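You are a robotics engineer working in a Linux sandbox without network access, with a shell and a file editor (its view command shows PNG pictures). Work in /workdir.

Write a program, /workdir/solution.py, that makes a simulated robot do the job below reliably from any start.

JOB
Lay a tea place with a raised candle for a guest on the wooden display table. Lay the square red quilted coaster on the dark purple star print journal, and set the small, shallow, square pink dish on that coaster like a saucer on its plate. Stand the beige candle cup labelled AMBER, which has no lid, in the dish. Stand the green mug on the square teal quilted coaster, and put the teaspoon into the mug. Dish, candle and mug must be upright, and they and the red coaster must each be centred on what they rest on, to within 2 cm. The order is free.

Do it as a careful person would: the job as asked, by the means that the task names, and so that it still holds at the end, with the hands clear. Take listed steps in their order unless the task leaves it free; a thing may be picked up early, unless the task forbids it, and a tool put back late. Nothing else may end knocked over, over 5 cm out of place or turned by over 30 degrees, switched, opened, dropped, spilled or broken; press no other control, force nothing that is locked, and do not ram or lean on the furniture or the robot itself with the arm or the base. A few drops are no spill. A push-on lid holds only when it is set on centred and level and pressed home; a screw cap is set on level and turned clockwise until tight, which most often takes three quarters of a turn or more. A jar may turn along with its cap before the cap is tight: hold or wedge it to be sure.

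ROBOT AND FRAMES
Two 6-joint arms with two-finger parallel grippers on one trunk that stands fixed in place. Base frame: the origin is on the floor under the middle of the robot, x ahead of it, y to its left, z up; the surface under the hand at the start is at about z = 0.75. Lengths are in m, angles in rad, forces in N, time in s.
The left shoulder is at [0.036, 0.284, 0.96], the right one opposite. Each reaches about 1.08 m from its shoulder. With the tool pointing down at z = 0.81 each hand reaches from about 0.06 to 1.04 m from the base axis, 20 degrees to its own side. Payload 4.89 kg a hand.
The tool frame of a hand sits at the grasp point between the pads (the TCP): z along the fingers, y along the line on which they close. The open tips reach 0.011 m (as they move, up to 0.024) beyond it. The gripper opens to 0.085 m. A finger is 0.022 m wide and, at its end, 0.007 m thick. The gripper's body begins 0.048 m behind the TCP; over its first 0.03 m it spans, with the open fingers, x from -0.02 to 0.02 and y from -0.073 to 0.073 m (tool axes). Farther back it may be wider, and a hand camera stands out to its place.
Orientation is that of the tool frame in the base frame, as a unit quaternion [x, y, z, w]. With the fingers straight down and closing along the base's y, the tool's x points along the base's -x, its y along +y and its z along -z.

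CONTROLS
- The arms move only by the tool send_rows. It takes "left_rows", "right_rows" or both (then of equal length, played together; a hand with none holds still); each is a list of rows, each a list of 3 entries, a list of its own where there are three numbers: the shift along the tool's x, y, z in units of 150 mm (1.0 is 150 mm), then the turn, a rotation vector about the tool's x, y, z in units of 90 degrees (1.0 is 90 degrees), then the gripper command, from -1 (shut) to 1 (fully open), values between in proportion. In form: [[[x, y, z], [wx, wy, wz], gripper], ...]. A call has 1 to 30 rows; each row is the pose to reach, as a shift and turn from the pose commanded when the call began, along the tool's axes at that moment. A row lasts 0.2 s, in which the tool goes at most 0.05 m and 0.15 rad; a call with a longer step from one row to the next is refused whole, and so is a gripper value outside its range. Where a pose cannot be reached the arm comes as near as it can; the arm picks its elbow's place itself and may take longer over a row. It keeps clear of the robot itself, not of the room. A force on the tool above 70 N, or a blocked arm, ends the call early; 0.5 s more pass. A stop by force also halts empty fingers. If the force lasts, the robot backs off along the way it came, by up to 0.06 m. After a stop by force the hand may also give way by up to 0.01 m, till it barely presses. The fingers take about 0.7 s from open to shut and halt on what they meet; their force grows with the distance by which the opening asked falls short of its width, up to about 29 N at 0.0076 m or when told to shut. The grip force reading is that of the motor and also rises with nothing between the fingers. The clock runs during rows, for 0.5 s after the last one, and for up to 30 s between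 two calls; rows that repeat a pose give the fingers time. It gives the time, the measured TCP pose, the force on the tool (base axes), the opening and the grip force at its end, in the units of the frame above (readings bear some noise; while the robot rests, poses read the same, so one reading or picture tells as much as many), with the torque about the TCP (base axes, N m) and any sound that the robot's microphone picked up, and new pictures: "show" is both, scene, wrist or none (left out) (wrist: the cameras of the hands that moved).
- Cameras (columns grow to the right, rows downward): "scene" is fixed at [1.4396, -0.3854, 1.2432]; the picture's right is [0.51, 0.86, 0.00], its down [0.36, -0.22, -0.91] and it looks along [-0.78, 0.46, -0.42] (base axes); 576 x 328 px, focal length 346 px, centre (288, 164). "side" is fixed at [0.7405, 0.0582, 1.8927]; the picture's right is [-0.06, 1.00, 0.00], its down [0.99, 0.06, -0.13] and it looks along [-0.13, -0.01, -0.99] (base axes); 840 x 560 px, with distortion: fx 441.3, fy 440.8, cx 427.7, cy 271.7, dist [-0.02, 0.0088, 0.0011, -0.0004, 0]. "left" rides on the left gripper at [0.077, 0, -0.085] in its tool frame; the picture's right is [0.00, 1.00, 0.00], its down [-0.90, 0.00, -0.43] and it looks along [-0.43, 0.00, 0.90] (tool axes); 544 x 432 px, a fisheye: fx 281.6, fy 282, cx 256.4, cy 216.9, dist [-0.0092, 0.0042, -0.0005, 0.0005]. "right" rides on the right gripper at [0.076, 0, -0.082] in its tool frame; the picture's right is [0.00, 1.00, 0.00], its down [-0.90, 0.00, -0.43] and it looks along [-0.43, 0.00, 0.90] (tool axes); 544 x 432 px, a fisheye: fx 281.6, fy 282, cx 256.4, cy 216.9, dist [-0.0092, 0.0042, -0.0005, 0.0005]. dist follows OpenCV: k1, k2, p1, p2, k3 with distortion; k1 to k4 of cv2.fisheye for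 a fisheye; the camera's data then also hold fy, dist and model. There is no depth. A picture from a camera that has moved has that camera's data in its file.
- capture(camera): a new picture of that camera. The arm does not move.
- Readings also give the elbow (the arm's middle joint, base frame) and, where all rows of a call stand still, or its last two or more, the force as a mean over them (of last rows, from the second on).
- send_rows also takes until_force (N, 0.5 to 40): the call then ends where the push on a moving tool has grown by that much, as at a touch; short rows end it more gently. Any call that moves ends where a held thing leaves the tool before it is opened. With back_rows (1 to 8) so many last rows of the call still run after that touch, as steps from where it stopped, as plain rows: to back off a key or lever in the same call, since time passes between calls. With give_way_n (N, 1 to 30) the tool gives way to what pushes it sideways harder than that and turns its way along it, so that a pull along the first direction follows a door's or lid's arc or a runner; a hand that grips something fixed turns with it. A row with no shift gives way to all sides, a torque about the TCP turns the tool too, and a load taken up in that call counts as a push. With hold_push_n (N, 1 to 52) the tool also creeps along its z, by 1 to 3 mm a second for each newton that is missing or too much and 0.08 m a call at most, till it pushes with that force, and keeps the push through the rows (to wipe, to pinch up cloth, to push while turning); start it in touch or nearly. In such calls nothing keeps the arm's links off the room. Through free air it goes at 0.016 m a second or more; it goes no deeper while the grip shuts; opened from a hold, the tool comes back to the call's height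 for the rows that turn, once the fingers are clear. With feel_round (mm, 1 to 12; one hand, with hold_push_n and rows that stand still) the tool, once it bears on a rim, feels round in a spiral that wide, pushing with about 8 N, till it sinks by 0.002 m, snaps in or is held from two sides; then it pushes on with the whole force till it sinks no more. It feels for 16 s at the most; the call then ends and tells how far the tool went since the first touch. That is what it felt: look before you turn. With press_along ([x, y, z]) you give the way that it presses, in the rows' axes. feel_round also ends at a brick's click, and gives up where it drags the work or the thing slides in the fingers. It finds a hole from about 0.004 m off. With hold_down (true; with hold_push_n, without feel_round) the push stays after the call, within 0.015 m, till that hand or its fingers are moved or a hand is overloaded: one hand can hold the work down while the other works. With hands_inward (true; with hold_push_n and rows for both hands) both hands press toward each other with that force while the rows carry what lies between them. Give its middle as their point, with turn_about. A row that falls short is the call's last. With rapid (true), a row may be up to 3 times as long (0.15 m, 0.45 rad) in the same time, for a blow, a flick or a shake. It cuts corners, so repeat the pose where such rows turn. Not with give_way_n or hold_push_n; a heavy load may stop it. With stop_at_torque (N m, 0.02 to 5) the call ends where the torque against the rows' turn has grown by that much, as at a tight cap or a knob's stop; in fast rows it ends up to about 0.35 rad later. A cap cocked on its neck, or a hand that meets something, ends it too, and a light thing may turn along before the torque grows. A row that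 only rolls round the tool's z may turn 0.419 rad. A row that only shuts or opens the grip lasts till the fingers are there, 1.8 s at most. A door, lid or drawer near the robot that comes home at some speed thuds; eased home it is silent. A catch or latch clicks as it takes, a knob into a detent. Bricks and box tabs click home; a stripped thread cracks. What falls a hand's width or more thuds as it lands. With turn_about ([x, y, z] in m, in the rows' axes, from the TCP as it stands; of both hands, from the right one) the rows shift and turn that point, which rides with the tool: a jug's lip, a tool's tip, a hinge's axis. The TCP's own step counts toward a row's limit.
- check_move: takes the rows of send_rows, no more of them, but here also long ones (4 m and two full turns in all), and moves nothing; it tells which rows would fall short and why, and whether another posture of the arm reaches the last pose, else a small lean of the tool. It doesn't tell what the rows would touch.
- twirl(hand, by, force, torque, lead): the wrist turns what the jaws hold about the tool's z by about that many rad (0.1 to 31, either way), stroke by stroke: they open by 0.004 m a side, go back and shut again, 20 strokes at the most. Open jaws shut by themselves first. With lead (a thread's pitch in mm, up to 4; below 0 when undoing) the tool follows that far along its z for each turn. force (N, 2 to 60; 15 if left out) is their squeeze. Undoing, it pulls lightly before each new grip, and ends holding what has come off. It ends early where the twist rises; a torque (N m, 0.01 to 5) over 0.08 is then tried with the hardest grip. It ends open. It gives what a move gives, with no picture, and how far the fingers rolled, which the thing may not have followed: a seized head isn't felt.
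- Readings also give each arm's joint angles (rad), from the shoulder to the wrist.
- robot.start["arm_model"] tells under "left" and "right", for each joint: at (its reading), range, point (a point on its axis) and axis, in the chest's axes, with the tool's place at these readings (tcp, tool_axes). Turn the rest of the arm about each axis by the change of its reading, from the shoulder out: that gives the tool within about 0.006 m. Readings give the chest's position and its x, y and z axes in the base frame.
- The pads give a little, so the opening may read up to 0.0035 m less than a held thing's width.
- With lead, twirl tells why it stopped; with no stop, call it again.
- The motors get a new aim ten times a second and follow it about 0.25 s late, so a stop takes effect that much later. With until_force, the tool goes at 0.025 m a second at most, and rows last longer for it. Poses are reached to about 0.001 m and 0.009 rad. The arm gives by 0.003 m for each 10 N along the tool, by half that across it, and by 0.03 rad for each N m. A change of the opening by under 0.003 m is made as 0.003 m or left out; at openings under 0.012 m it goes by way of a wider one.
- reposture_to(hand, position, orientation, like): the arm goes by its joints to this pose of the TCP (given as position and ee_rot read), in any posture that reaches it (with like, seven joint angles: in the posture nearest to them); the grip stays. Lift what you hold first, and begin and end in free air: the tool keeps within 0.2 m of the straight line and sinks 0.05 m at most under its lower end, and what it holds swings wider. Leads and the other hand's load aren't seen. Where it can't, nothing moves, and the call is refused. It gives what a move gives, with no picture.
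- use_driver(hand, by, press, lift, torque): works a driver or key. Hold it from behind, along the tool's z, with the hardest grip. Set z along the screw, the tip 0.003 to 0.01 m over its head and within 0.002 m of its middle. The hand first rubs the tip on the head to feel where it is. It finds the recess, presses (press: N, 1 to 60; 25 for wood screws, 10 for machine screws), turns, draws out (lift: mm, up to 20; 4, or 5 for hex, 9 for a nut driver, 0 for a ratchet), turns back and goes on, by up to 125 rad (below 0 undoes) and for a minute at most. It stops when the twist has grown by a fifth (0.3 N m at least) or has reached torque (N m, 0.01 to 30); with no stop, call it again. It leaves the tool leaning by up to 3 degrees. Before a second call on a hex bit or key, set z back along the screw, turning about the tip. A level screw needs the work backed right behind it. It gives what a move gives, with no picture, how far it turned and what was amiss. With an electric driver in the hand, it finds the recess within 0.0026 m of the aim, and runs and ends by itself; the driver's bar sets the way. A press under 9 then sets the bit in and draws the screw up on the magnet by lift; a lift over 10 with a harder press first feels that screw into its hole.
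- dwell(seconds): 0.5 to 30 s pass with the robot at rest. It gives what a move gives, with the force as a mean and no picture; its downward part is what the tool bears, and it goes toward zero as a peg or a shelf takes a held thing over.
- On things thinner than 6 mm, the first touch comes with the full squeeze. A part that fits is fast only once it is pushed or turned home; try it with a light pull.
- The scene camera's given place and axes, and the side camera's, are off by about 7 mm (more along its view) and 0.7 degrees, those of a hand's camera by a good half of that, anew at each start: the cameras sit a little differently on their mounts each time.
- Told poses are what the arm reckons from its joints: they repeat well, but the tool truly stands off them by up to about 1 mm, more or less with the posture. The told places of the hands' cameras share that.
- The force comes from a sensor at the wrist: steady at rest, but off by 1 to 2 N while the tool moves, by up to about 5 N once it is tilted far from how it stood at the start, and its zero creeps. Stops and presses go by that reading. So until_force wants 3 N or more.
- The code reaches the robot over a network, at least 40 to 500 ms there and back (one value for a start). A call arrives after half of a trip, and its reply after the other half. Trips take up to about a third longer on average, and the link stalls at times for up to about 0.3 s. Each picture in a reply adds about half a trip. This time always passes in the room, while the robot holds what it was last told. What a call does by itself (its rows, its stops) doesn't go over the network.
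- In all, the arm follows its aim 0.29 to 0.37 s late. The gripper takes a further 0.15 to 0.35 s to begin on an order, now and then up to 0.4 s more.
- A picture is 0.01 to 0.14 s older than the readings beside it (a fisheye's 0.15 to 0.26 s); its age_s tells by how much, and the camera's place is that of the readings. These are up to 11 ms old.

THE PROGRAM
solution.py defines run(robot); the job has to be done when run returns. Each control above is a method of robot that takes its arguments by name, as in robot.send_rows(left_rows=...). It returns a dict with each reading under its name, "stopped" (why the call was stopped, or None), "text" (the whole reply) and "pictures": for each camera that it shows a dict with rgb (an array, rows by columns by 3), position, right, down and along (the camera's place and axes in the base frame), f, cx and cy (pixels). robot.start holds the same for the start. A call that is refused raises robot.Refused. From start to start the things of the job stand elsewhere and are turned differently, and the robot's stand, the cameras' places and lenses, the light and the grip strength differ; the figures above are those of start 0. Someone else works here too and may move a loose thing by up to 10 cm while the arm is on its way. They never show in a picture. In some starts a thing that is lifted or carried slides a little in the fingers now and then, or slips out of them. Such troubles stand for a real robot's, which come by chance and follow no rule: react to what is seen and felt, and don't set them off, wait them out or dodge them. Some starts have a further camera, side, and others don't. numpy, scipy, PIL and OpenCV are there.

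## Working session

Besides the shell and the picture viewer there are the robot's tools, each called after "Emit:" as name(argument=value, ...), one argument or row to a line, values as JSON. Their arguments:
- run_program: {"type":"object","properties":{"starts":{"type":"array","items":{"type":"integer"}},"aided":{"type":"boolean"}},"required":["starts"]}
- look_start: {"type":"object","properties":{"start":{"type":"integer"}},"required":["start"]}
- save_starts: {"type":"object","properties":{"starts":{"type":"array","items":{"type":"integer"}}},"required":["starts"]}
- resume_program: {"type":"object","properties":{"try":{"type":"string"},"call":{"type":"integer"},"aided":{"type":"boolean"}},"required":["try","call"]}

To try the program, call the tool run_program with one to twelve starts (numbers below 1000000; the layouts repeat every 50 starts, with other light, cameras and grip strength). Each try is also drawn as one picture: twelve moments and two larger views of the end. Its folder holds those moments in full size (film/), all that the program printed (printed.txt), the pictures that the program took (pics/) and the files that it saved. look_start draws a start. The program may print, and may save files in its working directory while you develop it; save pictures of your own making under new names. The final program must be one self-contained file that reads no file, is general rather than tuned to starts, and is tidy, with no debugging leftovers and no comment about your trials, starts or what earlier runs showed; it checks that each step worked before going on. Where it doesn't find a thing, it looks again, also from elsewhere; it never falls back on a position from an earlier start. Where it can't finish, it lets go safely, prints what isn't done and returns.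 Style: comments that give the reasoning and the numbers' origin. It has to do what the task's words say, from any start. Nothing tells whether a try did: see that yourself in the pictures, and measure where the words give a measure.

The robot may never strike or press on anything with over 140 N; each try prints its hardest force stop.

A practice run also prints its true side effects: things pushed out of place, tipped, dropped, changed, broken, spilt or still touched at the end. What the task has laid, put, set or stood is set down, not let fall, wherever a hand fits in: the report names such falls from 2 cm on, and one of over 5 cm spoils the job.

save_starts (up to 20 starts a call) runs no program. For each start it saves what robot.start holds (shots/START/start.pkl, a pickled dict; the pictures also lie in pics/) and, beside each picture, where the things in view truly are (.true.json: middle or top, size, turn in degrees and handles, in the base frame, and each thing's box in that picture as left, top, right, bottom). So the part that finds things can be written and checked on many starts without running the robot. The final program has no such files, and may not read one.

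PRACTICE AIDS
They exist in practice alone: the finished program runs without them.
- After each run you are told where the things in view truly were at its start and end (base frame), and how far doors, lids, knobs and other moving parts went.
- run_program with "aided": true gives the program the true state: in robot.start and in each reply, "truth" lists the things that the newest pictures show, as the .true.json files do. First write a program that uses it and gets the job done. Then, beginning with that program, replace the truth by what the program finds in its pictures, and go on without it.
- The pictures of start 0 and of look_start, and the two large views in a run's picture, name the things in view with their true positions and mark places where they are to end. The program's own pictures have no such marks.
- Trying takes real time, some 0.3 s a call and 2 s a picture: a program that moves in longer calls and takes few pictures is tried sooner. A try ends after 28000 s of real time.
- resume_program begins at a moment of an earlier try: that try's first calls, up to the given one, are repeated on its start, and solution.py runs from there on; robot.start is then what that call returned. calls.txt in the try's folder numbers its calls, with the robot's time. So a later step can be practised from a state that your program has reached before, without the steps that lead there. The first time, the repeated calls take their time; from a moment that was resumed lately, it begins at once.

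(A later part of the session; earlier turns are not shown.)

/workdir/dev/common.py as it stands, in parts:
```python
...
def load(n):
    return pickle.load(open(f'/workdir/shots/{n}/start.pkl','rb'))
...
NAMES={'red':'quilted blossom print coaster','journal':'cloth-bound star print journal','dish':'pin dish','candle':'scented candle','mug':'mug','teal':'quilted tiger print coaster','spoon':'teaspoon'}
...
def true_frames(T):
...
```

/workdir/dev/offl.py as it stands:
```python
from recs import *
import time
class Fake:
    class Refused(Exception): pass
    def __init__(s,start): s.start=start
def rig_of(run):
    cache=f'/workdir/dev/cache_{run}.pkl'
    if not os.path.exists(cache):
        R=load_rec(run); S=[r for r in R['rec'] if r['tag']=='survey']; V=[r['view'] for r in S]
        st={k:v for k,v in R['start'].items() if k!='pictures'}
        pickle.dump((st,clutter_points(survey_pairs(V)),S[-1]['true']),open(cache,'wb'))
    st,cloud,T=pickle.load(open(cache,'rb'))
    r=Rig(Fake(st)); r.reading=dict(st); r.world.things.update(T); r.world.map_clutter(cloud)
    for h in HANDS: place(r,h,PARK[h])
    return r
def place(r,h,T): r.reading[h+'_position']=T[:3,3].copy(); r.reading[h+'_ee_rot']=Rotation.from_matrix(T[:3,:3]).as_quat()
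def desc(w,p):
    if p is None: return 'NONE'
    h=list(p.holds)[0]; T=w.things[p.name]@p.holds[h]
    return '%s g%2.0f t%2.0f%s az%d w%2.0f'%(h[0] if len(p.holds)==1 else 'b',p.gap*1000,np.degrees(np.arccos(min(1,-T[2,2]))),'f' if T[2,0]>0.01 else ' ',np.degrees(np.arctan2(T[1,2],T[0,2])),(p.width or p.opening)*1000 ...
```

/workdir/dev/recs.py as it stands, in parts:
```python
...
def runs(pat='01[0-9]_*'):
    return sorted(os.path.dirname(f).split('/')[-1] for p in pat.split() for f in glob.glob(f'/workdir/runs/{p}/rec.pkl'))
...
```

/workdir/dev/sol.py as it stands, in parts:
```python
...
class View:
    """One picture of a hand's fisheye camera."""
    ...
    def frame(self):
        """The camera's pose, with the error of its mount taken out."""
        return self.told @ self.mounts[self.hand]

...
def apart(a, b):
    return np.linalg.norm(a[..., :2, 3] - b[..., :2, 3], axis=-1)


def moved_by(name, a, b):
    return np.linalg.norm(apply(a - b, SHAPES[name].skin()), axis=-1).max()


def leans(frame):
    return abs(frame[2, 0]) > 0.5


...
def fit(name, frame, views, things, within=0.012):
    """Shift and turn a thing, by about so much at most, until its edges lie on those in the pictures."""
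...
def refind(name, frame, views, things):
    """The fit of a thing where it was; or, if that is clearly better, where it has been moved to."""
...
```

```bash
cd /workdir; sed -n 281,540p src/g_job.py
```

```text
    def carry(self, plan, watchful=True):
        """Carry the held thing to just above its goal, stage by stage."""
        for _ in range(8):
            frames, count = carry_route(self.world, plan, 3 * TOO_TIGHT), 1  # the grip is never quite as planned
            if frames is None:
                raise Trouble("there is no clear way for it")
            while True:
                self.shift(plan, frames[:count], 0.04 if count == 1 else 0.1)
                frames = frames[count:]
                if watchful and self.review(plan, not len(frames)):
                    break
                if not len(frames):
                    return
                count = next_stage(self.world, plan.name, frames)
        raise Trouble("its way kept changing")

    def set_down(self, plan):
        """Lower the held thing until it rests on its goal."""
        if len(plan.holds) == 2:  # the clamp cannot stop at a touch, but it has felt the table's height
            self.shift(plan, levelled(plan.goal, self.held_frame(plan)[2, 3]), 0.025)
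            self.shift(plan, shifted(plan.goal, 0.001 * UP), 0.025)
            return
        # The candle has 2 mm of play in the dish; if it lands on the rim, it tries toward each corner.
        corners = 0.0026 * heading(yaw_of(self.things["dish"]) + np.pi / 4 + np.pi / 2 * np.array([0, 2, 1, 3])) \
            if plan.support == "dish" else ()
        for offset in (np.zeros(3), *corners):
            goal = shifted(plan.goal, offset)
            self.shift(plan, shifted(goal, (self.held_frame(plan)[2, 3] - goal[2, 3]) * UP), 0.05)
            if plan.name == "spoon":  # it turns in the fingers before its touch is felt, so it goes by height
                touch = self.lower(plan.tools(goal), speed=0.025)
            else:
                touch = self.lower(plan.tools(goal), beyond=0.008)
            self.things[plan.name] = self.held_frame(plan)
            self.check_width(plan)
            if plan.name == "spoon" and (touch is None or touch < 0.025):
                return
            if touch is not None and touch > 0.005 and plan.name != "spoon":
                self.check_seat(plan, self.view(*plan.holds))
            if touch is not None and self.things[plan.name][2, 3] - goal[2, 3] < 0.009:
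                return
            self.rise(plan.holds, 0.008, 0.03)
        raise Trouble("it did not come to rest where it should")

    def put_aside(self, plan):
        """Get rid of the load safely: on the nearest bare spot, or else right where it is."""
        with suppress(Trouble):
            self.check_width(plan)
            self.things[plan.name] = self.held_frame(plan)
            plan.goal = settled(plan.name, self.things[plan.name], self.things)
            with suppress(Trouble):
                redirect(self.world, plan, free_places(self.world, plan.name))
                self.carry(plan, watchful=False)
            self.check_width(plan)
            here = self.held_frame(plan)
            ground = settled(plan.name, here, self.things)[2, 3]
            down = shifted(here, (ground - apply(here, SHAPES[plan.name].skin())[:, 2].min()) * UP)
            if len(plan.holds) == 2:
                self.shift(plan, down, 0.025)
            else:
                self.lower(plan.tools(down), beyond=0.004)
                self.things[plan.name] = self.held_frame(plan)

    def let_go(self, plan):
        if len(plan.holds) == 2:  # the arms are bent by the clamp, so it takes a few steps to undo
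            for _ in range(4):
                self.play({hand: self.tool(hand) @ pose((0.004, 0, 0)) for hand in HANDS}, speed=0.02)
                if abs(self.width(plan) - plan.width) > 0.008:
                    break
        else:
            self.grip({hand: plan.opening for hand in plan.holds})
        self.move({hand: withdrawn(self.tool(hand), HOVER) for hand in plan.holds}, speed=0.08)
        self.follow(plan.name, plan.holds)

    def transfer(self, plan):
        """Move a thing as planned. Whatever happens, the hands end empty and above it."""
        self.approach(plan)
        try:
            if plan.name == "red":
                self.clamp(plan)
            else:
                self.pick(plan)
            try:
                self.carry(plan)
                self.set_down(plan)
            except Exception:
                self.put_aside(plan)
                raise
        except Exception:
            self.things[plan.name] = settled(plan.name, self.things[plan.name], self.things)
            self.unsure[plan.name] = []
            raise
        finally:
            self.let_go(plan)

    def slide(self, plan):
        """Draw the red coaster along the table under two fingertips."""
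        self.approach(plan)
        start = self.things["red"]
        try:
            self.move(plan.tools(start, 0.024), speed=0.1)
            touch = self.lower(plan.tools(start), beyond=0.004)
            if touch is None or touch > SHAPES["journal"].height:  # it may lie askew on the journal
                raise Trouble("the fingers did not come down on it")
            self.play({hand: self.tool(hand) for hand in plan.holds}, settle=4, hold_push_n=5)
            self.play(plan.tools(between(start, plan.goal, np.linspace(0.25, 1, 4)), touch), speed=0.025, hold_push_n=5)
            self.things["red"] = plan.goal
        finally:
            self.let_go(plan)


# ---------------------------------------------------------------- the job

class Job(Handler):
    """Does whatever the latest pictures show to be left, until nothing is or nothing helps."""

    TRIES, SURVEYS = 12, 5  # for each thing, and in all

    def __init__(self, robot):
        super().__init__(robot)
        self.failures, self.surveys = dict.fromkeys(SUPPORT, 0), 0

    def placed(self, name):
        """Whether a thing is where the job wants it; the job's 2 cm are cut for errors of sight."""
        support = SUPPORT[name]
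        if name not in self.things or support not in self.things or (support in SUPPORT and not self.placed(support)):
            return False
        frame, under = self.things[name], self.things[support]
        if name == "spoon":
            return leans(frame) and apart(frame, under) < SHAPES["mug"].corner
        if name == "mug":  # by its axis, and by its middle with the handle
            return max(apart(frame, under), apart(frame @ pose((0.0185, 0, 0)), under)) < 0.017
        return apart(frame, under) < (0.006 if name == "candle" else 0.012)

    def left(self):
        return [name for name in SUPPORT if not self.placed(name)]

    def plan(self, name, goals, by_tips=False):
        return plan_move(self.world, name, goals, self.random, 0.002 * min(self.failures[name], 4), by_tips)

    def put_away(self, name, shun):
        """Move a thing to a bare spot away from the things named in shun. Returns whether it could."""
        plan = self.plan(name, free_places(self.world, name, [other for other in shun if other in self.things]))
        if plan is None or apart(plan.goal, self.things[name]) < 0.03:
            return False
        self.transfer(plan)
        return True

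    def make_room(self, name):
        """Move aside a thing that is not yet placed and stands close to this one or to its goal."""
        ends = (name, SUPPORT[name])
        # A spoon that has dropped beside the mug is only reached once the mug is gone.
        if name == "spoon" and apart(self.things["spoon"], self.things["mug"]) < 0.13 and self.put_away("mug", ("spoon", "teal")):
            return
        for other in ("spoon", "candle", "mug", "dish"):
            if other in self.things and other not in ends and not self.placed(other) \
                    and min(apart(self.things[other], self.things[end]) for end in ends) < 0.19 and self.put_away(other, ends):
                return

    def draw_out(self, name):
        """Bring a thing out into the open if the arms have no 10 mm to spare there. Returns whether it did."""
        room = max(room_to_take(self.world, name, grips).max() for grips in grips_for(name))
        if room < 0.01 and name == "red":
            plan = plan_slide(self.world)
            if plan:
                self.slide(plan)
                return True
        elif room < 0.01 and SHAPES[name].round:
            plan = self.plan(name, free_places(self.world, name, toward=(-0.08, -0.02)), by_tips=True)
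            if plan and plan.gap > room + 0.003 and apart(plan.goal, self.things[name]) > 0.02:
                self.transfer(plan)
                return True
        return False

    def put(self, name):
        """Move one thing to where it belongs."""
        if name == "mug" and "spoon" in self.things and not leans(self.things["spoon"]) \
                and SHAPES["spoon"].distance(self.things["spoon"], self.things["teal"][:3, 3]) < 0.085:
            self.put_away("spoon", ("teal", "mug"))  # else the mug would stand on it or over it
        for _ in range(3):
            if not self.draw_out(name):
                break
        plan = self.plan(name, goals_for(name, self.things))
        if plan is None:
            if self.failures[name]:
                self.make_room(name)
            raise Trouble("there is no room to handle it")
        self.transfer(plan)
        if name in ("candle", "spoon"):  # these finish a stack, which is then looked at from all round
            self.unsure[name] = []

    def look_around(self):
        """Survey the table; after the first time the hands may be anywhere, so they are parked first."""
        if self.surveys:
            self.park()
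        self.surveys += 1
        self.survey()

    def look_closer(self, name):
        """Inspect a thing. A dropped spoon that is not found most likely stands against the mug."""
        dropped = name == "spoon" and name in self.things and not leans(self.things[name])
        self.inspect(name)
        if dropped and name not in self.things and self.placed("mug") and self.put_away("mug", ("teal",)):
            self.unsure[name] = [self.things["teal"]]

    def step(self):
        """Do the next thing that there is to do. Returns whether to go on."""
        if self.unsure:
            self.look_closer(min(self.unsure, key=list(SHAPES).index))
            return True
        if self.world.top is None and len(self.things) > 3:
            self.world.top = Delaunay([frame[:2, 3] for frame in self.things.values()], qhull_options="QJ")
        left = self.left()
        if not left:
            self.park()
            return not self.follow(None, HANDS)
        due = [name for name in left if SUPPORT[name] not in left and self.failures[name] < self.TRIES]
        ready = [name for name in due if name in self.things and SUPPORT[name] in self.things and self.world.top]
        if not ready:
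            if not due or self.surveys >= self.SURVEYS:
                return False
            self.look_around()
            return True
        name = min(ready, key=self.failures.get)
        try:
            self.put(name)
        except Trouble as trouble:
            print(f"{SHAPES[name].label}: {trouble}")
        if not self.placed(name):
            self.failures[name] += 1
            if self.failures[name] % 4 == 0 and self.surveys < self.SURVEYS:
                self.look_around()  # the map of what is in the way may be out of date
        return True

    def work(self):
        for _ in range(120):
            try:
                if not self.step():
                    break
            except Exception as trouble:  # whatever went wrong, the hands are empty and can look again
                print(trouble)
        with suppress(Trouble):
            self.park()


def run(robot):
    job = Job(robot)
    job.work()
    for name in job.left():
        print(f"Not done: the {SHAPES[name].label} is not seen in its place on the {SHAPES[SUPPORT[name]].label}.")
    if not job.left():
        print("The tea place is laid.")
```

```bash
cd /workdir; cat dev/aided.py; cat dev/stub_aided.py; cat dev/brief.py; cat dev/recs.py; cat dev/t_surv.py; ls -la runs/025_start8 runs/025_start6 | head -60; tail -5 runs/025_start8/log.txt
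```

```text
import sys,pickle,time,traceback,builtins
from common import true_frames,NAMES
import sol
from sol import *
CAP=1100
PER={'red':90,'teal':90,'journal':180,'dish':90,'spoon':360,'mug':360,'candle':1e-6}
def mm(v): return '['+' '.join('%.1f'%x for x in np.atleast_1d(v)*1000)+']'
class Logged(Job):
    """Logs only; the truth (if any) is never used for control."""
    def __init__(s,robot):
        super().__init__(robot); s.rec=[]; s.T={}; s.f=open('log.txt','w'); s.tag='survey'; s.fresh=set()
        s.upd(robot.start); s.log('start')
    def upd(s,r):
        s.fresh={t['name'] for t in r.get('truth',[])}
        for t in r.get('truth',[]):
            if t['name'] in NAMES.values(): s.T[t['name']]=t
    def log(s,*a): builtins.print('%.0f'%s.reading['time'],*a,file=s.f,flush=True)
    def err(s,name,frame=None):
        frame=s.things.get(name) if frame is None else frame
        if frame is None: return name+' LOST'
        if NAMES[name] not in s.T: return name+' ?'
        t=true_frames(s.T)[name]; tilt=s.T[NAMES[name]].get('tilt',0)
        return '%s%s%s%s'%(name,mm((t-frame)[:3,3]),' yaw%.0f'%np.degrees(wrap(yaw_of(t)-yaw_of(frame),np.radians(PER[name]))) if name!='candle' else '',' tilt%d'%tilt if tilt>1 else '')
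    def view(s,h):
        links=s.balls(h)[len(hand_balls(OPEN)):][:Arm.LONG_LINK_BALLS]
        r=s.robot.capture(camera=h); s.upd(r)
        a=[h,r["pictures"][h],s.tool(h),s.opening(h),np.concatenate([links,s.balls(OTHER[h])])]
        s.rec.append(dict(tag=s.tag,time=s.reading['time'],args=a,truth=dict(s.T),seen=list(s.fresh),things=dict(s.things)))
        return View(*a,s.mounts)
    def send(s,rows,*a,**k):
        st=super().send(rows,*a,**k)
        if st and 'until_force' not in k or (st and 'left the tool' in st): s.log('STOP',st[:110])
        for key in s.reading:
            if 'leant' in key: s.log('LEANT',key)
        return st
    def survey(s):
        s.tag='survey'; super().survey(); s.log('SURVEY',*[s.err(n) for n in s.things],'unsure',list(s.unsure))
    def inspect(s,name):
        s.tag='inspect '+name; n=len(s.rec); super().inspect(name); s.log('INSPECT',s.err(name),'views',len(s.rec)-n)
    def watch(s,views,skip=None):
        old=dict(s.things); fits,moved=super().watch(views,skip); s.fits=fits
        for n in moved: s.log('MOVED',n,mm((s.things[n]-old[n])[:3,3]),'m%.2f'%fits[n].match,'now',s.err(n))
        if s.T:
            T=true_frames(s.T)
            for n in s.things:
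                if n!=skip and n in T and NAMES[n] in s.fresh and apart(T[n],s.things[n])>0.008 and not leans(s.things[n]): s.log('STALE',s.err(n),'m%.2f b%.1f'%(fits[n].match,1000*fits[n].blur))
        return fits,moved
    def follow(s,name,hands):
        s.tag='look %s'%name; ok=super().follow(name,hands)
        if name: s.log('follow',s.err(name),'m%.2f b%.1f'%(s.fits[name].match,1000*s.fits[name].blur),'' if ok else 'NOT OK')
        return ok
    def approach(s,p):
        h=list(p.holds)[0]; T=s.things[p.name]@p.holds[h]
        s.log('PLAN',p.name,'on',p.support,'%s g%.0f t%.0f%s w%.0f'%('+'.join(p.holds),p.gap*1000,np.degrees(np.arccos(min(1,-T[2,2]))),'f' if T[2,0]>0.01 else '',p.width*1000))
        super().approach(p)
    def lower(s,*a,**k):
        t=super().lower(*a,**k); s.log('lower',None if t is None else mm(t)); return t
    def check_width(s,p):
        try: super().check_width(p)
        except Trouble: s.log('WIDTH',mm(s.width(p))); raise
    def check_seat(s,p,view):
        e=s.held_frame(p); head='seat %s sl%.0f'%(s.err(p.name,e),1000*slid_by(p.name,e,view))
        try: slid=super().check_seat(p,view)
        except Trouble: s.log(head,'BAD SEAT'); raise
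        s.log(head,*(('SLID now',s.err(p.name)) if slid else ())); return slid
    def route(s,hand,goal):
        try: return super().route(hand,goal)
        except Trouble:
            s.log('NOWAY',hand,'from',mm(s.tool(hand)[:3,3]),'to',mm(goal[:3,3]),'gaps',mm(s.clearance(hand,np.array([s.tool(hand),goal]))),'other',mm(s.tool(OTHER[hand])[:3,3]),'q',np.round(s.reading[hand+'_joint angles'],2).tolist())
            s.dumps=getattr(s,'dumps',0)+1
            if s.dumps<4: pickle.dump((hand,goal,{k:v for k,v in s.reading.items() if k!='pictures'},dict(s.things),np.float32(s.world.cloud)),open('noway%d.pkl'%s.dumps,'wb'))
            raise
    def step(s):
        if s.reading['time']>CAP: s.log('CAP'); return False
        try: return super().step()
        except Trouble: raise
        except Exception: s.log('EXC',traceback.format_exc()[-700:]); raise
    def put_away(s,name,shun):
        s.log('PUT AWAY',name); r=super().put_away(name,shun); s.log('put away',r); return r
    def review(s,p,arrived):
        s.tag='held '+p.name; r=super().review(p,arrived)
        if not SHAPES[p.name].vessel and NAMES[p.name] in s.T:
            t=s.T[NAMES[p.name]]; f=s.things[p.name]
            s.log('held',p.name,mm(np.array(t['centre'])-(f@[0,0,SHAPES[p.name].height/2,1])[:3]),'tilt',t.get('tilt',0),'%.0f'%np.degrees(np.arccos(min(1,f[2,2]))),'w'+mm(s.width(p)))
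        if arrived and p.support: s.log('support',s.err(p.support),'m%.2f b%.1f'%(s.fits[p.support].match,1000*s.fits[p.support].blur))
        return r
    def put_aside(s,p): s.log('ASIDE'); super().put_aside(p)
    def make_room(s,n): s.log('MAKE ROOM'); super().make_room(n)
def run(robot):
    j=Logged(robot); sol.print=lambda *a:(j.log('TROUBLE',*a),builtins.print(*a))
    try:
        j.work(); j.log('END left',j.left(),'failures',j.failures); print('left',j.left(),'t',round(j.reading['time']))
    except Exception: traceback.print_exc(); j.log('CRASH',traceback.format_exc())
    finally:
        for r in j.rec:
            p=r['args'][1]=dict(r['args'][1]); p['rgb']=cv2.imencode('.png',np.asarray(p['rgb']))[1]
        pickle.dump(dict(start={k:v for k,v in robot.start.items() if k!='pictures'},mounts=j.mounts),open('rec.pkl','wb'))
        for k in range(0,len(j.rec),60): pickle.dump(j.rec[k:k+60],open('rec_%03d.pkl'%k,'wb'))
import sys
sys.path.insert(0,'/workdir/dev')
from aided import run
import sys,glob,re
# brief.py RUN [start [t0 t1]]
def nums(l): return [abs(float(x)) for g in re.findall(r'\[([^\]]*)\]',l) for x in re.findall(r'-?\d+\.\d+',g)]
def m(l):
    x=re.search(r' m(\d\.\d+)',l); return float(x.group(1)) if x else 1
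for d in sorted(glob.glob(f'/workdir/runs/{int(sys.argv[1]):03d}_*'),key=lambda d:int(d.split('start')[1])):
    if len(sys.argv)>2 and d.split('start')[1] not in sys.argv[2].split(','): continue
    print('==',d.split('/')[-1]); out=[]
    for l in open(d+'/log.txt'):
        l=l.strip(); w=l.split()
        if not w or not w[0].isdigit():
            if 'Error' in l: out.append(l[:60])
            continue
        if w[1]=='EXC': continue
        if len(sys.argv)>3:
            if not float(sys.argv[3])<=float(w[0])<=float(sys.argv[4]): continue
        else:
            n=max(nums(l),default=0)
            if w[1]=='start': continue
            if w[1] in('follow','support') and n<2.6 and m(l)>0.6 and 'NOT' not in l: continue
            if w[1]=='seat' and n<2.6 and 'SLID' not in l and 'BAD' not in l: continue
            if w[1]=='held' and max(nums(l.split(' tilt')[0]))<5: continue
            if w[1]=='lower' and n<2.5 and 'None' not in l: continue
            if w[1]=='INSPECT' and 'LOST' not in l and (n<2.6 or 'spoon' in l and 'tilt6' in l) and 'views 2' in l: continue
            if w[1]=='SURVEY': l=' '.join([w[0],'SURVEY']+[x for x in re.findall(r'[a-z]+\[[^\]]*\](?: yaw-?\d+)?',l) if max(nums(x))>2.5 and not('spoon' in x and max(nums(x))>50)]+[l[l.index('unsure'):]])
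        out.append(l.replace(' 0.0]',']').replace(' -0.0]',']').replace(' yaw0','').replace(' yaw-0',''))
    print(' | '.join(out))
import pickle,glob,os,sys
from common import *
import sol
from sol import *
def runs(pat='01[0-9]_*'):
    return sorted(os.path.dirname(f).split('/')[-1] for p in pat.split() for f in glob.glob(f'/workdir/runs/{p}/rec.pkl'))
def load_rec(run):
    R=pickle.load(open(f'/workdir/runs/{run}/rec.pkl','rb'))
    if 'rec' not in R:
        R['rec']=[r for f in sorted(glob.glob(f'/workdir/runs/{run}/rec_*.pkl')) for r in pickle.load(open(f,'rb'))]
        for r in R['rec']: r['args'][1]['rgb']=cv2.imdecode(r['args'][1]['rgb'],1)
    for r in R['rec']:
        r['view']=View(*r['args'],R['mounts']); r['true']=true_frames(r['truth'])
    return R
def survey_pairs(V):
    """pairs of a survey's views, in the order they were taken"""
    out=[]; last={}
    for v in V:
        if v.hand in last: out.append((last.pop(v.hand),v))
        else: last[v.hand]=v
    return out
from offl import *
names=sys.argv[2].split(',')
for run in runs(sys.argv[1]):
    R=load_rec(run); S=list(itertools.takewhile(lambda r:r['tag']=='survey',R['rec'])); T=S[-1]['true']; V=[r['view'] for r in S]; del R
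    out=[]
    for name in names:
        order=("mug", "candle", "dish", "journal", "teal", "red", "spoon"); things={k:T[k] for k in order[:order.index(name)]}
        F=search(name,V[::2],things); good=[apart(f.frame,T[name])<0.008 for f in F]
        t=[f for f,g in zip(F,good) if g]; o=[f for f,g in zip(F,good) if not g]
        out.append('%s %s/%s'%(name[:2],'%.2f'%t[0].match+('x%d'%len(t) if len(t)>1 else '') if t else 'MISS','%.2f'%o[0].match if o else '-'))
    print(run,*out,flush=True)
runs/025_start6:
total 48280
drwxr-xr-x  4 agent agent     4096 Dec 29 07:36 .
drwxr-xr-x 63 agent agent     4096 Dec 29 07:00 ..
-rw-r--r--  1 agent agent     8053 Jan  1  1970 calls.txt
drwxr-xr-x  2 agent agent     4096 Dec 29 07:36 film
-rw-r--r--  1 agent agent  1751436 Jan  1  1970 film.png
-rw-r--r--  1 agent agent     5565 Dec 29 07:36 log.txt
drwxr-xr-x  2 agent agent    12288 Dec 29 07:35 pics
-rw-r--r--  1 agent agent      143 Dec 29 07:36 printed.txt
-rw-r--r--  1 agent agent     5722 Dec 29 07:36 rec.pkl
-rw-r--r--  1 agent agent 21466053 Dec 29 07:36 rec_000.pkl
-rw-r--r--  1 agent agent 20353424 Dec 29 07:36 rec_060.pkl
-rw-r--r--  1 agent agent  5802596 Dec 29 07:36 rec_120.pkl
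-rw-r--r--  1 agent agent       67 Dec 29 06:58 solution.py

runs/025_start8:
total 1780
drwxr-xr-x  4 agent agent    4096 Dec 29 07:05 .
drwxr-xr-x 63 agent agent    4096 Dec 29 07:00 ..
-rw-r--r--  1 agent agent     894 Jan  1  1970 calls.txt
drwxr-xr-x  2 agent agent    4096 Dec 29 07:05 film
-rw-r--r--  1 agent agent 1791495 Jan  1  1970 film.png
-rw-r--r--  1 agent agent       8 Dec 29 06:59 log.txt
drwxr-xr-x  2 agent agent    4096 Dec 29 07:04 pics
-rw-r--r--  1 agent agent       0 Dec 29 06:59 printed.txt
-rw-r--r--  1 agent agent      67 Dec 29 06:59 solution.py
0 start
```

```bash
cd /workdir/dev; python3 brief.py 25 6; python3 brief.py 25 22,50,11
```

```text
== 025_start6
82 SURVEY unsure ['dish'] | 110 PLAN red on journal left+right g11 t0 w162 | 140 lower [4.3] | 144 MOVED red [12.7 -53.5] m0.89 now red[-0.1 -1.1] | 144 follow red[-0.1 -1.1] m0.89 b0.5 NOT OK | 144 TROUBLE red coaster: the fingers did not come down beside it | 158 PLAN mug on teal left g28 t0 w78 | 180 lower None | 207 PLAN spoon on mug right g32 t28f w6 | 252 lower None | 256 follow spoon[4.8 2.7 -67.6] tilt63 m0.00 binf | 265 PLAN red on None left g6 t0 w70 | 294 MOVED red [1.8 -10.8] m0.87 now red[0.4 -1.4] | 294 follow red[0.4 -1.4] m0.87 b0.4 NOT OK | 294 PLAN red on None left g6 t0 w70 | 320 MOVED red [0.2 -20.2] m0.87 now red[0.3 -1.2] | 320 follow red[0.3 -1.2] m0.87 b0.4 NOT OK | 320 PLAN red on None left g6 t0 w70 | 344 MOVED red [-0.3 -19.2] m0.88 now red[-0.4 -0.9] | 344 follow red[-0.4 -0.9] m0.88 b0.4 NOT OK | 344 PLAN red on journal left+right g2 t0 w162 | 362 MOVED spoon [-45.3 -13.0] m0.96 now spoon[39.1 10.4 -61.0] yaw-150 tilt63 | 362 TROUBLE red coaster: something has been moved | 390 PLAN red on None left g6 t0 w70 | 416 MOVED red [-0.4 -9.8] m0.87 now red[-0.4 -1.0]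 | 416 follow red[-0.4 -1.0] m0.87 b0.4 NOT OK | 416 PLAN red on None left g6 t0 w70 | 440 MOVED red [0.1 -10.1] m0.87 now red[-0.5 -0.9] | 440 follow red[-0.5 -0.9] m0.87 b0.4 NOT OK | 440 PLAN red on None left g6 t0 w70 | 465 MOVED red [-0.3 -10.0] m0.87 now red[-0.2 -0.9] | 465 follow red[-0.2 -0.9] m0.87 b0.4 NOT OK | 465 PLAN red on journal left+right g2 t0 w162 | 483 MOVED spoon [-44.2 -10.2] m1.00 now spoon[39.0 6.2 -61.0] yaw-140 tilt63 | 483 TROUBLE red coaster: something has been moved | 511 PLAN red on None left g6 t0 w70 | 538 MOVED red [-0.4 -9.7] m0.87 now red[-0.4 -1.1] | 538 follow red[-0.4 -1.1] m0.87 b0.4 NOT OK | 538 PLAN red on None left g7 t0 w70 | 562 MOVED red [0.2 -9.9] m0.88 now red[-0.6 -1.2] | 562 follow red[-0.6 -1.2] m0.88 b0.4 NOT OK | 562 PLAN red on None left g7 t0 w70 | 587 MOVED red [-0.1 -9.9] m0.87 now red[-0.5 -1.3] | 587 follow red[-0.5 -1.3] m0.87 b0.4 NOT OK | 587 PLAN red on journal left+right g1 t0 w162 | 669 PLAN dish on red right g22 t0 w80 | 692 lower None | 721 PLAN candle on dish left g36 t15 w68 | 744 lower None | 797 END left [] failures {'red': 3, 'mug': 0, 'dish': 0, 'candle': 0, 'spoon': 0}
== 025_start11
78 SURVEY unsure ['dish'] | 108 PLAN red on None left g18 t0 w70 | 136 PLAN red on journal left+right g18 t0 w162 | 170 STALE teal[-13.9 -66.1] m0.00 b0.3 | 173 STALE teal[-13.9 -66.1] m0.00 b0.3 | 176 STALE teal[-13.9 -66.1] m0.00 b0.4 | 180 STALE teal[-13.9 -66.1] m0.00 b0.6 | 183 STALE teal[-13.9 -66.1] m0.00 b20.0 | 187 STALE teal[-13.9 -66.1] m0.00 binf | 190 STALE teal[-13.9 -66.1] m0.00 binf | 190 support journal[1.4 0.3] m0.57 b0.4 | 201 STALE teal[-13.9 -66.1] m0.00 b3.1 | 201 PLAN mug on teal left g28 t0 w78 | 221 MOVED teal [-13.9 -66.0] m0.73 now teal[0.0 -0.1] | 221 follow mug[0.7 -0.9] m0.72 b0.2 NOT OK |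 221 TROUBLE mug: something has been moved | 236 PLAN dish on red right g14 t44 w4 | 257 lower None | 291 PLAN candle on dish left g43 t15 w68 | 313 lower None | 349 PLAN mug on teal left g29 t0 w78 | 372 lower None | 398 PLAN spoon on mug left g32 t28 w6 | 446 lower None | 450 MOVED spoon [13.0 32.5 -7.1] m0.92 now spoon[-16.2 -37.4 -61.0] yaw158 tilt62 | 450 follow spoon[-16.2 -37.4 -61.0] yaw158 tilt62 m0.92 b1.0 NOT OK | 470 END left [] failures {'red': 0, 'mug': 1, 'dish': 0, 'candle': 0, 'spoon': 0}
== 025_start22
99 SURVEY unsure ['candle'] | 137 INSPECT candle[-3.2 -0.9] views 2 | 137 PLAN red on journal left+right g17 t0 w162 | 226 PLAN mug on teal right g29 t0 w78 | 258 lower None | 268 seat mug[-0.5 1.1 -5.8] yaw-2 sl2 | 272 seat mug[0.4 1.3 -5.9] yaw-1 tilt2 sl2 | 275 seat mug[0.5 1.0 -6.0] yaw-2 tilt2 sl2 | 278 seat mug[-0.7 0.9 -6.0] yaw-1 tilt2 sl2 | 281 seat mug[0.4 0.7 -6.4] yaw-2 tilt2 sl1 | 289 lower [4.8] | 294 PLAN dish on red right g35 t0 w80 | 320 lower None | 331 MOVED spoon [-12.4 -2.8] m0.70 now spoon[12.0 4.5] yaw-22 | 331 STALE spoon[12.0 4.5] yaw-22 m0.70 b2.1 | 335 STALE spoon[12.0 4.5] yaw-22 m0.71 b2.1 | 338 MOVED spoon [11.2 1.3] m0.70 now spoon[0.8 3.2] yaw-11 | 383 PLAN candle on dish left g20 t61 w68 | 400 follow candle[-4.1 -1.6] m0.80 b0.5 | 408 lower None | 414 seat candle[-3.6 -3.0 0.2] sl-2 | 418 seat candle[-3.6 -0.0 -0.1] sl-2 | 422 seat candle[-3.1 1.3 -0.3] sl-2 | 430 seat candle[-2.9 1.7 0.2] sl-2 | 436 MOVED spoon [145.5 34.0] m0.71 now spoon[-145.3 -34.5] yaw-141 | 436 STALE spoon[-145.3 -34.5] yaw-141 m0.71 b2.9 | 440 STALE spoon[-145.3 -34.5] yaw-141 m0.73 b2.9 | 443 STALE spoon[-145.3 -34.5] yaw-141 m0.54 b2.7 | 446 STALE spoon[-145.3 -34.5] yaw-141 m0.69 b2.6 | 449 STALE spoon[-145.3 -34.5] yaw-141 m0.03 b3.8 | 453 STALE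 spoon[-145.3 -34.5] yaw-141 m0.00 b3.5 | 456 seat candle[-0.8 2.7 -0.7] sl-2 | 456 STALE spoon[-145.3 -34.5] yaw-141 m0.03 b2.5 | 459 STALE spoon[-145.3 -34.5] yaw-141 m0.04 b3.0 | 462 seat candle[-0.7 2.6 -0.5] sl-2 | 462 STALE spoon[-145.3 -34.5] yaw-141 m0.05 b3.5 | 465 STALE spoon[-145.3 -34.5] yaw-141 m0.06 b2.7 | 480 STALE spoon[-145.3 -34.5] yaw-141 m0.01 b3.8 | 492 STALE spoon[-145.3 -34.5] yaw-141 m0.26 b1.3 | 509 PLAN spoon on mug right g32 t28 w6 | 567 lower None | 572 MOVED spoon [10.6 34.5 -6.6] m0.82 now spoon[-13.0 -38.9 -61.0] yaw176 tilt62 | 572 follow spoon[-13.0 -38.9 -61.0] yaw176 tilt62 m0.82 b1.0 NOT OK | 598 INSPECT spoon[-1.7 8.0 -61.0] yaw-10 tilt62 views 3 | 607 END left [] failures {'red': 0, 'mug': 0, 'dish': 0, 'candle': 0, 'spoon': 0}
== 025_start50
88 SURVEY unsure ['candle', 'dish'] | 131 PLAN red on None left g24 t0 w70 | 162 PLAN red on journal left+right g24 t0 w162 | 231 PLAN mug on teal left g29 t0 w78 | 260 lower None | 288 PLAN dish on red left g13 t44 w4 | 312 lower None | 336 MOVED spoon [132.2 67.5] m0.75 now spoon[-133.7 -66.5] yaw11 | 336 STALE spoon[-133.7 -66.5] yaw11 m0.75 b2.9 | 340 STALE spoon[-133.7 -66.5] yaw11 m0.75 b3.0 | 343 STALE spoon[-133.7 -66.5] yaw11 m0.02 b3.5 | 346 STALE spoon[-133.7 -66.5] yaw11 m0.06 b4.1 | 349 STALE spoon[-133.7 -66.5] yaw11 m0.04 b2.1 | 361 STALE spoon[-133.7 -66.5] yaw11 m0.57 b5.9 | 377 PLAN candle on None left g12 t61f w66 | 402 lower None | 431 PLAN candle on dish left g31 t30f w68 | 456 lower None | 475 support dish[-0.1 -1.9] yaw1 m0.45 b0.9 | 499 PLAN spoon on mug right g32 t28 w6 | 523 WIDTH [0.0] | 528 MOVED spoon [-3.7 -53.7] m0.77 now spoon[-0.6 -3.2] yaw1 | 528 follow spoon[-0.6 -3.2] yaw1 m0.77 b0.9 NOT OK | 528 TROUBLE teaspoon: it is not in the fingers | 540 PLAN spoon on mug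 right g32 t28 w6 | 593 MOVED spoon [-2.7 -36.1 -8.7] m1.00 now spoon[2.6 39.5 -61.0] yaw156 tilt63 | 593 follow spoon[2.6 39.5 -61.0] yaw156 tilt63 m1.00 b1.0 NOT OK | 613 END left [] failures {'red': 0, 'mug': 0, 'dish': 0, 'candle': 0, 'spoon': 1}
```

```bash
cd /workdir/dev; cat > t_watch.py <<'EOF'
from recs import *
out=[]
for run in runs(sys.argv[1]):
    R=pickle.load(open(f'/workdir/runs/{run}/rec.pkl','rb'))
    for f in sorted(glob.glob(f'/workdir/runs/{run}/rec_*.pkl')):
        for r in pickle.load(open(f,'rb')):
            if r['tag']=='survey' or not r['truth']: continue
            r['args'][1]['rgb']=cv2.imdecode(r['args'][1]['rgb'],1)
            v=View(*r['args'],R['mounts']); T=true_frames(r['truth']); th=r['things']
            for n in th:
                if n not in T or r['tag'].endswith(n) and not r['tag'].startswith('look'): continue
                if n=='spoon' and leans(th[n]): continue
                s=fit(n,th[n],[v],th,within=0.003); e=apart(T[n],th[n])
                row=dict(run=run,t=r['time'],tag=r['tag'],n=n,m=s.match,b=s.blur,sh=s.shown,e=e,seen=NAMES[n] in r['seen'],d=np.linalg.norm(v.frame[:3,3]-th[n][:3,3]))
                if n=='spoon':
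                    g=refind(n,th[n],[v],th); row.update(m2=g.match,b2=g.blur,sh2=g.shown,e2=apart(T[n],g.frame),mv=moved_by(n,g.frame,th[n]),lean=leans(g.frame))
                out.append(row)
    print(run,len(out),flush=True)
pickle.dump(out,open(sys.argv[2],'wb'))
EOF
(OMP_NUM_THREADS=1 python3 t_watch.py '022_* 023_*' w1.pkl > w1.txt 2>&1 &) ; OMP_NUM_THREADS=1 timeout 570 python3 t_watch.py '025_*' w2.pkl; cat w1.txt
```

```text
025_start11 451
025_start2 884
025_start22 1415
025_start23 1910
025_start4 2333
025_start5 2750
025_start50 3287
025_start6 3938
022_start15 543
022_start22 931
022_start23 1322
022_start50 2043
022_start62 2537
022_start77 3083
```

```bash
cd /workdir/dev; cat > t_w2.py <<'EOF'
import pickle,numpy as np
O=pickle.load(open('w1.pkl','rb'))+pickle.load(open('w2.pkl','rb'))
print('spoon moves')
for r in O:
    if r['n']=='spoon' and r['m2']>0.6 and r['mv']>0.005+3*r['b2']:
        print(r['run'],'%.0f'%r['t'],r['tag'],'e%.0f->%.0f'%(r['e']*1e3,r['e2']*1e3),'m%.2f->%.2f b%.1f sh%.2f d%.2f'%(r['m'],r['m2'],r['b2']*1e3,r['sh2'],r['d']),'lean' if r['lean'] else '')
print('absent')
for lim in (0.1,0.2,0.3):
  for bl in (0.001,0.002):
    for sh in (0.2,0.5):
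      A=[r for r in O if r['m']<lim and r['b']<bl and r['sh']>sh]
      print(lim,bl,sh,'true',sum(r['e']>0.005 for r in A),'false',sum(r['e']<=0.005 for r in A))
for r in O:
    if r['m']<0.2 and r['b']<0.002 and r['sh']>0.2 and r['e']<=0.005: print(r['run'],'%.0f'%r['t'],r['tag'],r['n'],'m%.2f b%.1f sh%.2f d%.2f'%(r['m'],r['b']*1e3,r['sh'],r['d']))
EOF
python3 t_w2.py
```

```text
spoon moves
022_start15 522 look spoon e5->1 m0.27->0.83 b0.6 sh1.00 d0.22 
022_start22 139 look None e1->9 m0.36->0.74 b1.7 sh0.80 d0.38 
022_start22 403 held mug e1->6 m0.56->0.79 b1.1 sh1.00 d0.32 
022_start22 416 look mug e1->6 m0.58->0.75 b1.2 sh1.00 d0.35 
022_start50 540 look spoon e5->1 m0.21->0.84 b0.7 sh1.00 d0.23 
022_start50 585 look spoon e18->2 m0.03->0.88 b0.6 sh1.00 d0.22 
022_start50 626 look spoon e17->4 m0.03->0.79 b0.5 sh1.00 d0.18 
022_start50 822 look spoon e9->1 m0.28->0.85 b0.5 sh1.00 d0.18 
022_start50 906 look spoon e11->2 m0.02->0.88 b0.7 sh1.00 d0.23 
022_start50 950 look spoon e23->6 m0.00->0.93 b0.8 sh0.64 d0.23 
022_start77 261 look mug e1->1 m0.52->0.68 b1.4 sh1.00 d0.41 
025_start22 331 held dish e2->13 m0.33->0.70 b2.1 sh0.67 d0.43 
025_start22 338 held dish e13->3 m0.44->0.70 b2.8 sh0.82 d0.44 
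025_start22 436 held candle e1->149 m0.21->0.71 b2.9 sh1.00 d0.48 
025_start4 208 held mug e1->3 m0.53->0.94 b1.5 sh0.64 d0.33 
025_start50 336 held dish e2->149 m0.00->0.75 b2.9 sh1.00 d0.47 
025_start50 349 held dish e149->5 m0.05->0.68 b1.7 sh1.00 d0.67 
025_start50 528 look spoon e57->3 m0.06->0.77 b0.9 sh1.00 d0.21 
absent
0.1 0.001 0.2 true 16 false 0
0.1 0.001 0.5 true 12 false 0
0.1 0.002 0.2 true 18 false 10
0.1 0.002 0.5 true 12 false 8
0.2 0.001 0.2 true 16 false 0
0.2 0.001 0.5 true 12 false 0
0.2 0.002 0.2 true 18 false 21
0.2 0.002 0.5 true 12 false 18
0.3 0.001 0.2 true 17 false 3
0.3 0.001 0.5 true 13 false 2
0.3 0.002 0.2 true 20 false 39
0.3 0.002 0.5 true 14 false 34
022_start15 614 inspect spoon journal m0.13 b1.6 sh0.54 d0.34
022_start23 194 held mug spoon m0.18 b1.8 sh0.42 d0.31
022_start23 197 held mug spoon m0.03 b1.2 sh0.85 d0.29
022_start23 200 held mug spoon m0.01 b1.3 sh0.49 d0.28
022_start50 298 held mug spoon m0.20 b1.8 sh0.71 d0.32
022_start50 307 held mug spoon m0.00 b1.7 sh0.65 d0.35
022_start62 715 look None dish m0.16 b1.8 sh0.70 d0.86
022_start77 248 held mug spoon m0.13 b1.8 sh0.69 d0.38
022_start77 251 held mug spoon m0.13 b1.8 sh0.53 d0.38
022_start77 540 held spoon dish m0.18 b1.7 sh0.69 d0.86
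022_start77 574 look None dish m0.19 b1.7 sh0.69 d0.86
025_start11 377 held mug spoon m0.08 b1.9 sh0.62 d0.36
025_start11 380 held mug spoon m0.04 b1.6 sh0.84 d0.33
025_start11 382 held mug spoon m0.16 b1.3 sh0.53 d0.31
025_start2 332 held candle dish m0.11 b1.7 sh0.82 d0.89
025_start22 275 held mug spoon m0.04 b2.0 sh0.44 d0.35
025_start22 278 held mug spoon m0.03 b1.4 sh0.51 d0.35
025_start5 218 held mug spoon m0.04 b1.8 sh0.67 d0.36
025_start5 220 held mug spoon m0.02 b1.6 sh0.71 d0.35
025_start6 193 held mug spoon m0.05 b2.0 sh0.60 d0.37
025_start6 797 look None dish m0.16 b2.0 sh0.74 d0.88
```

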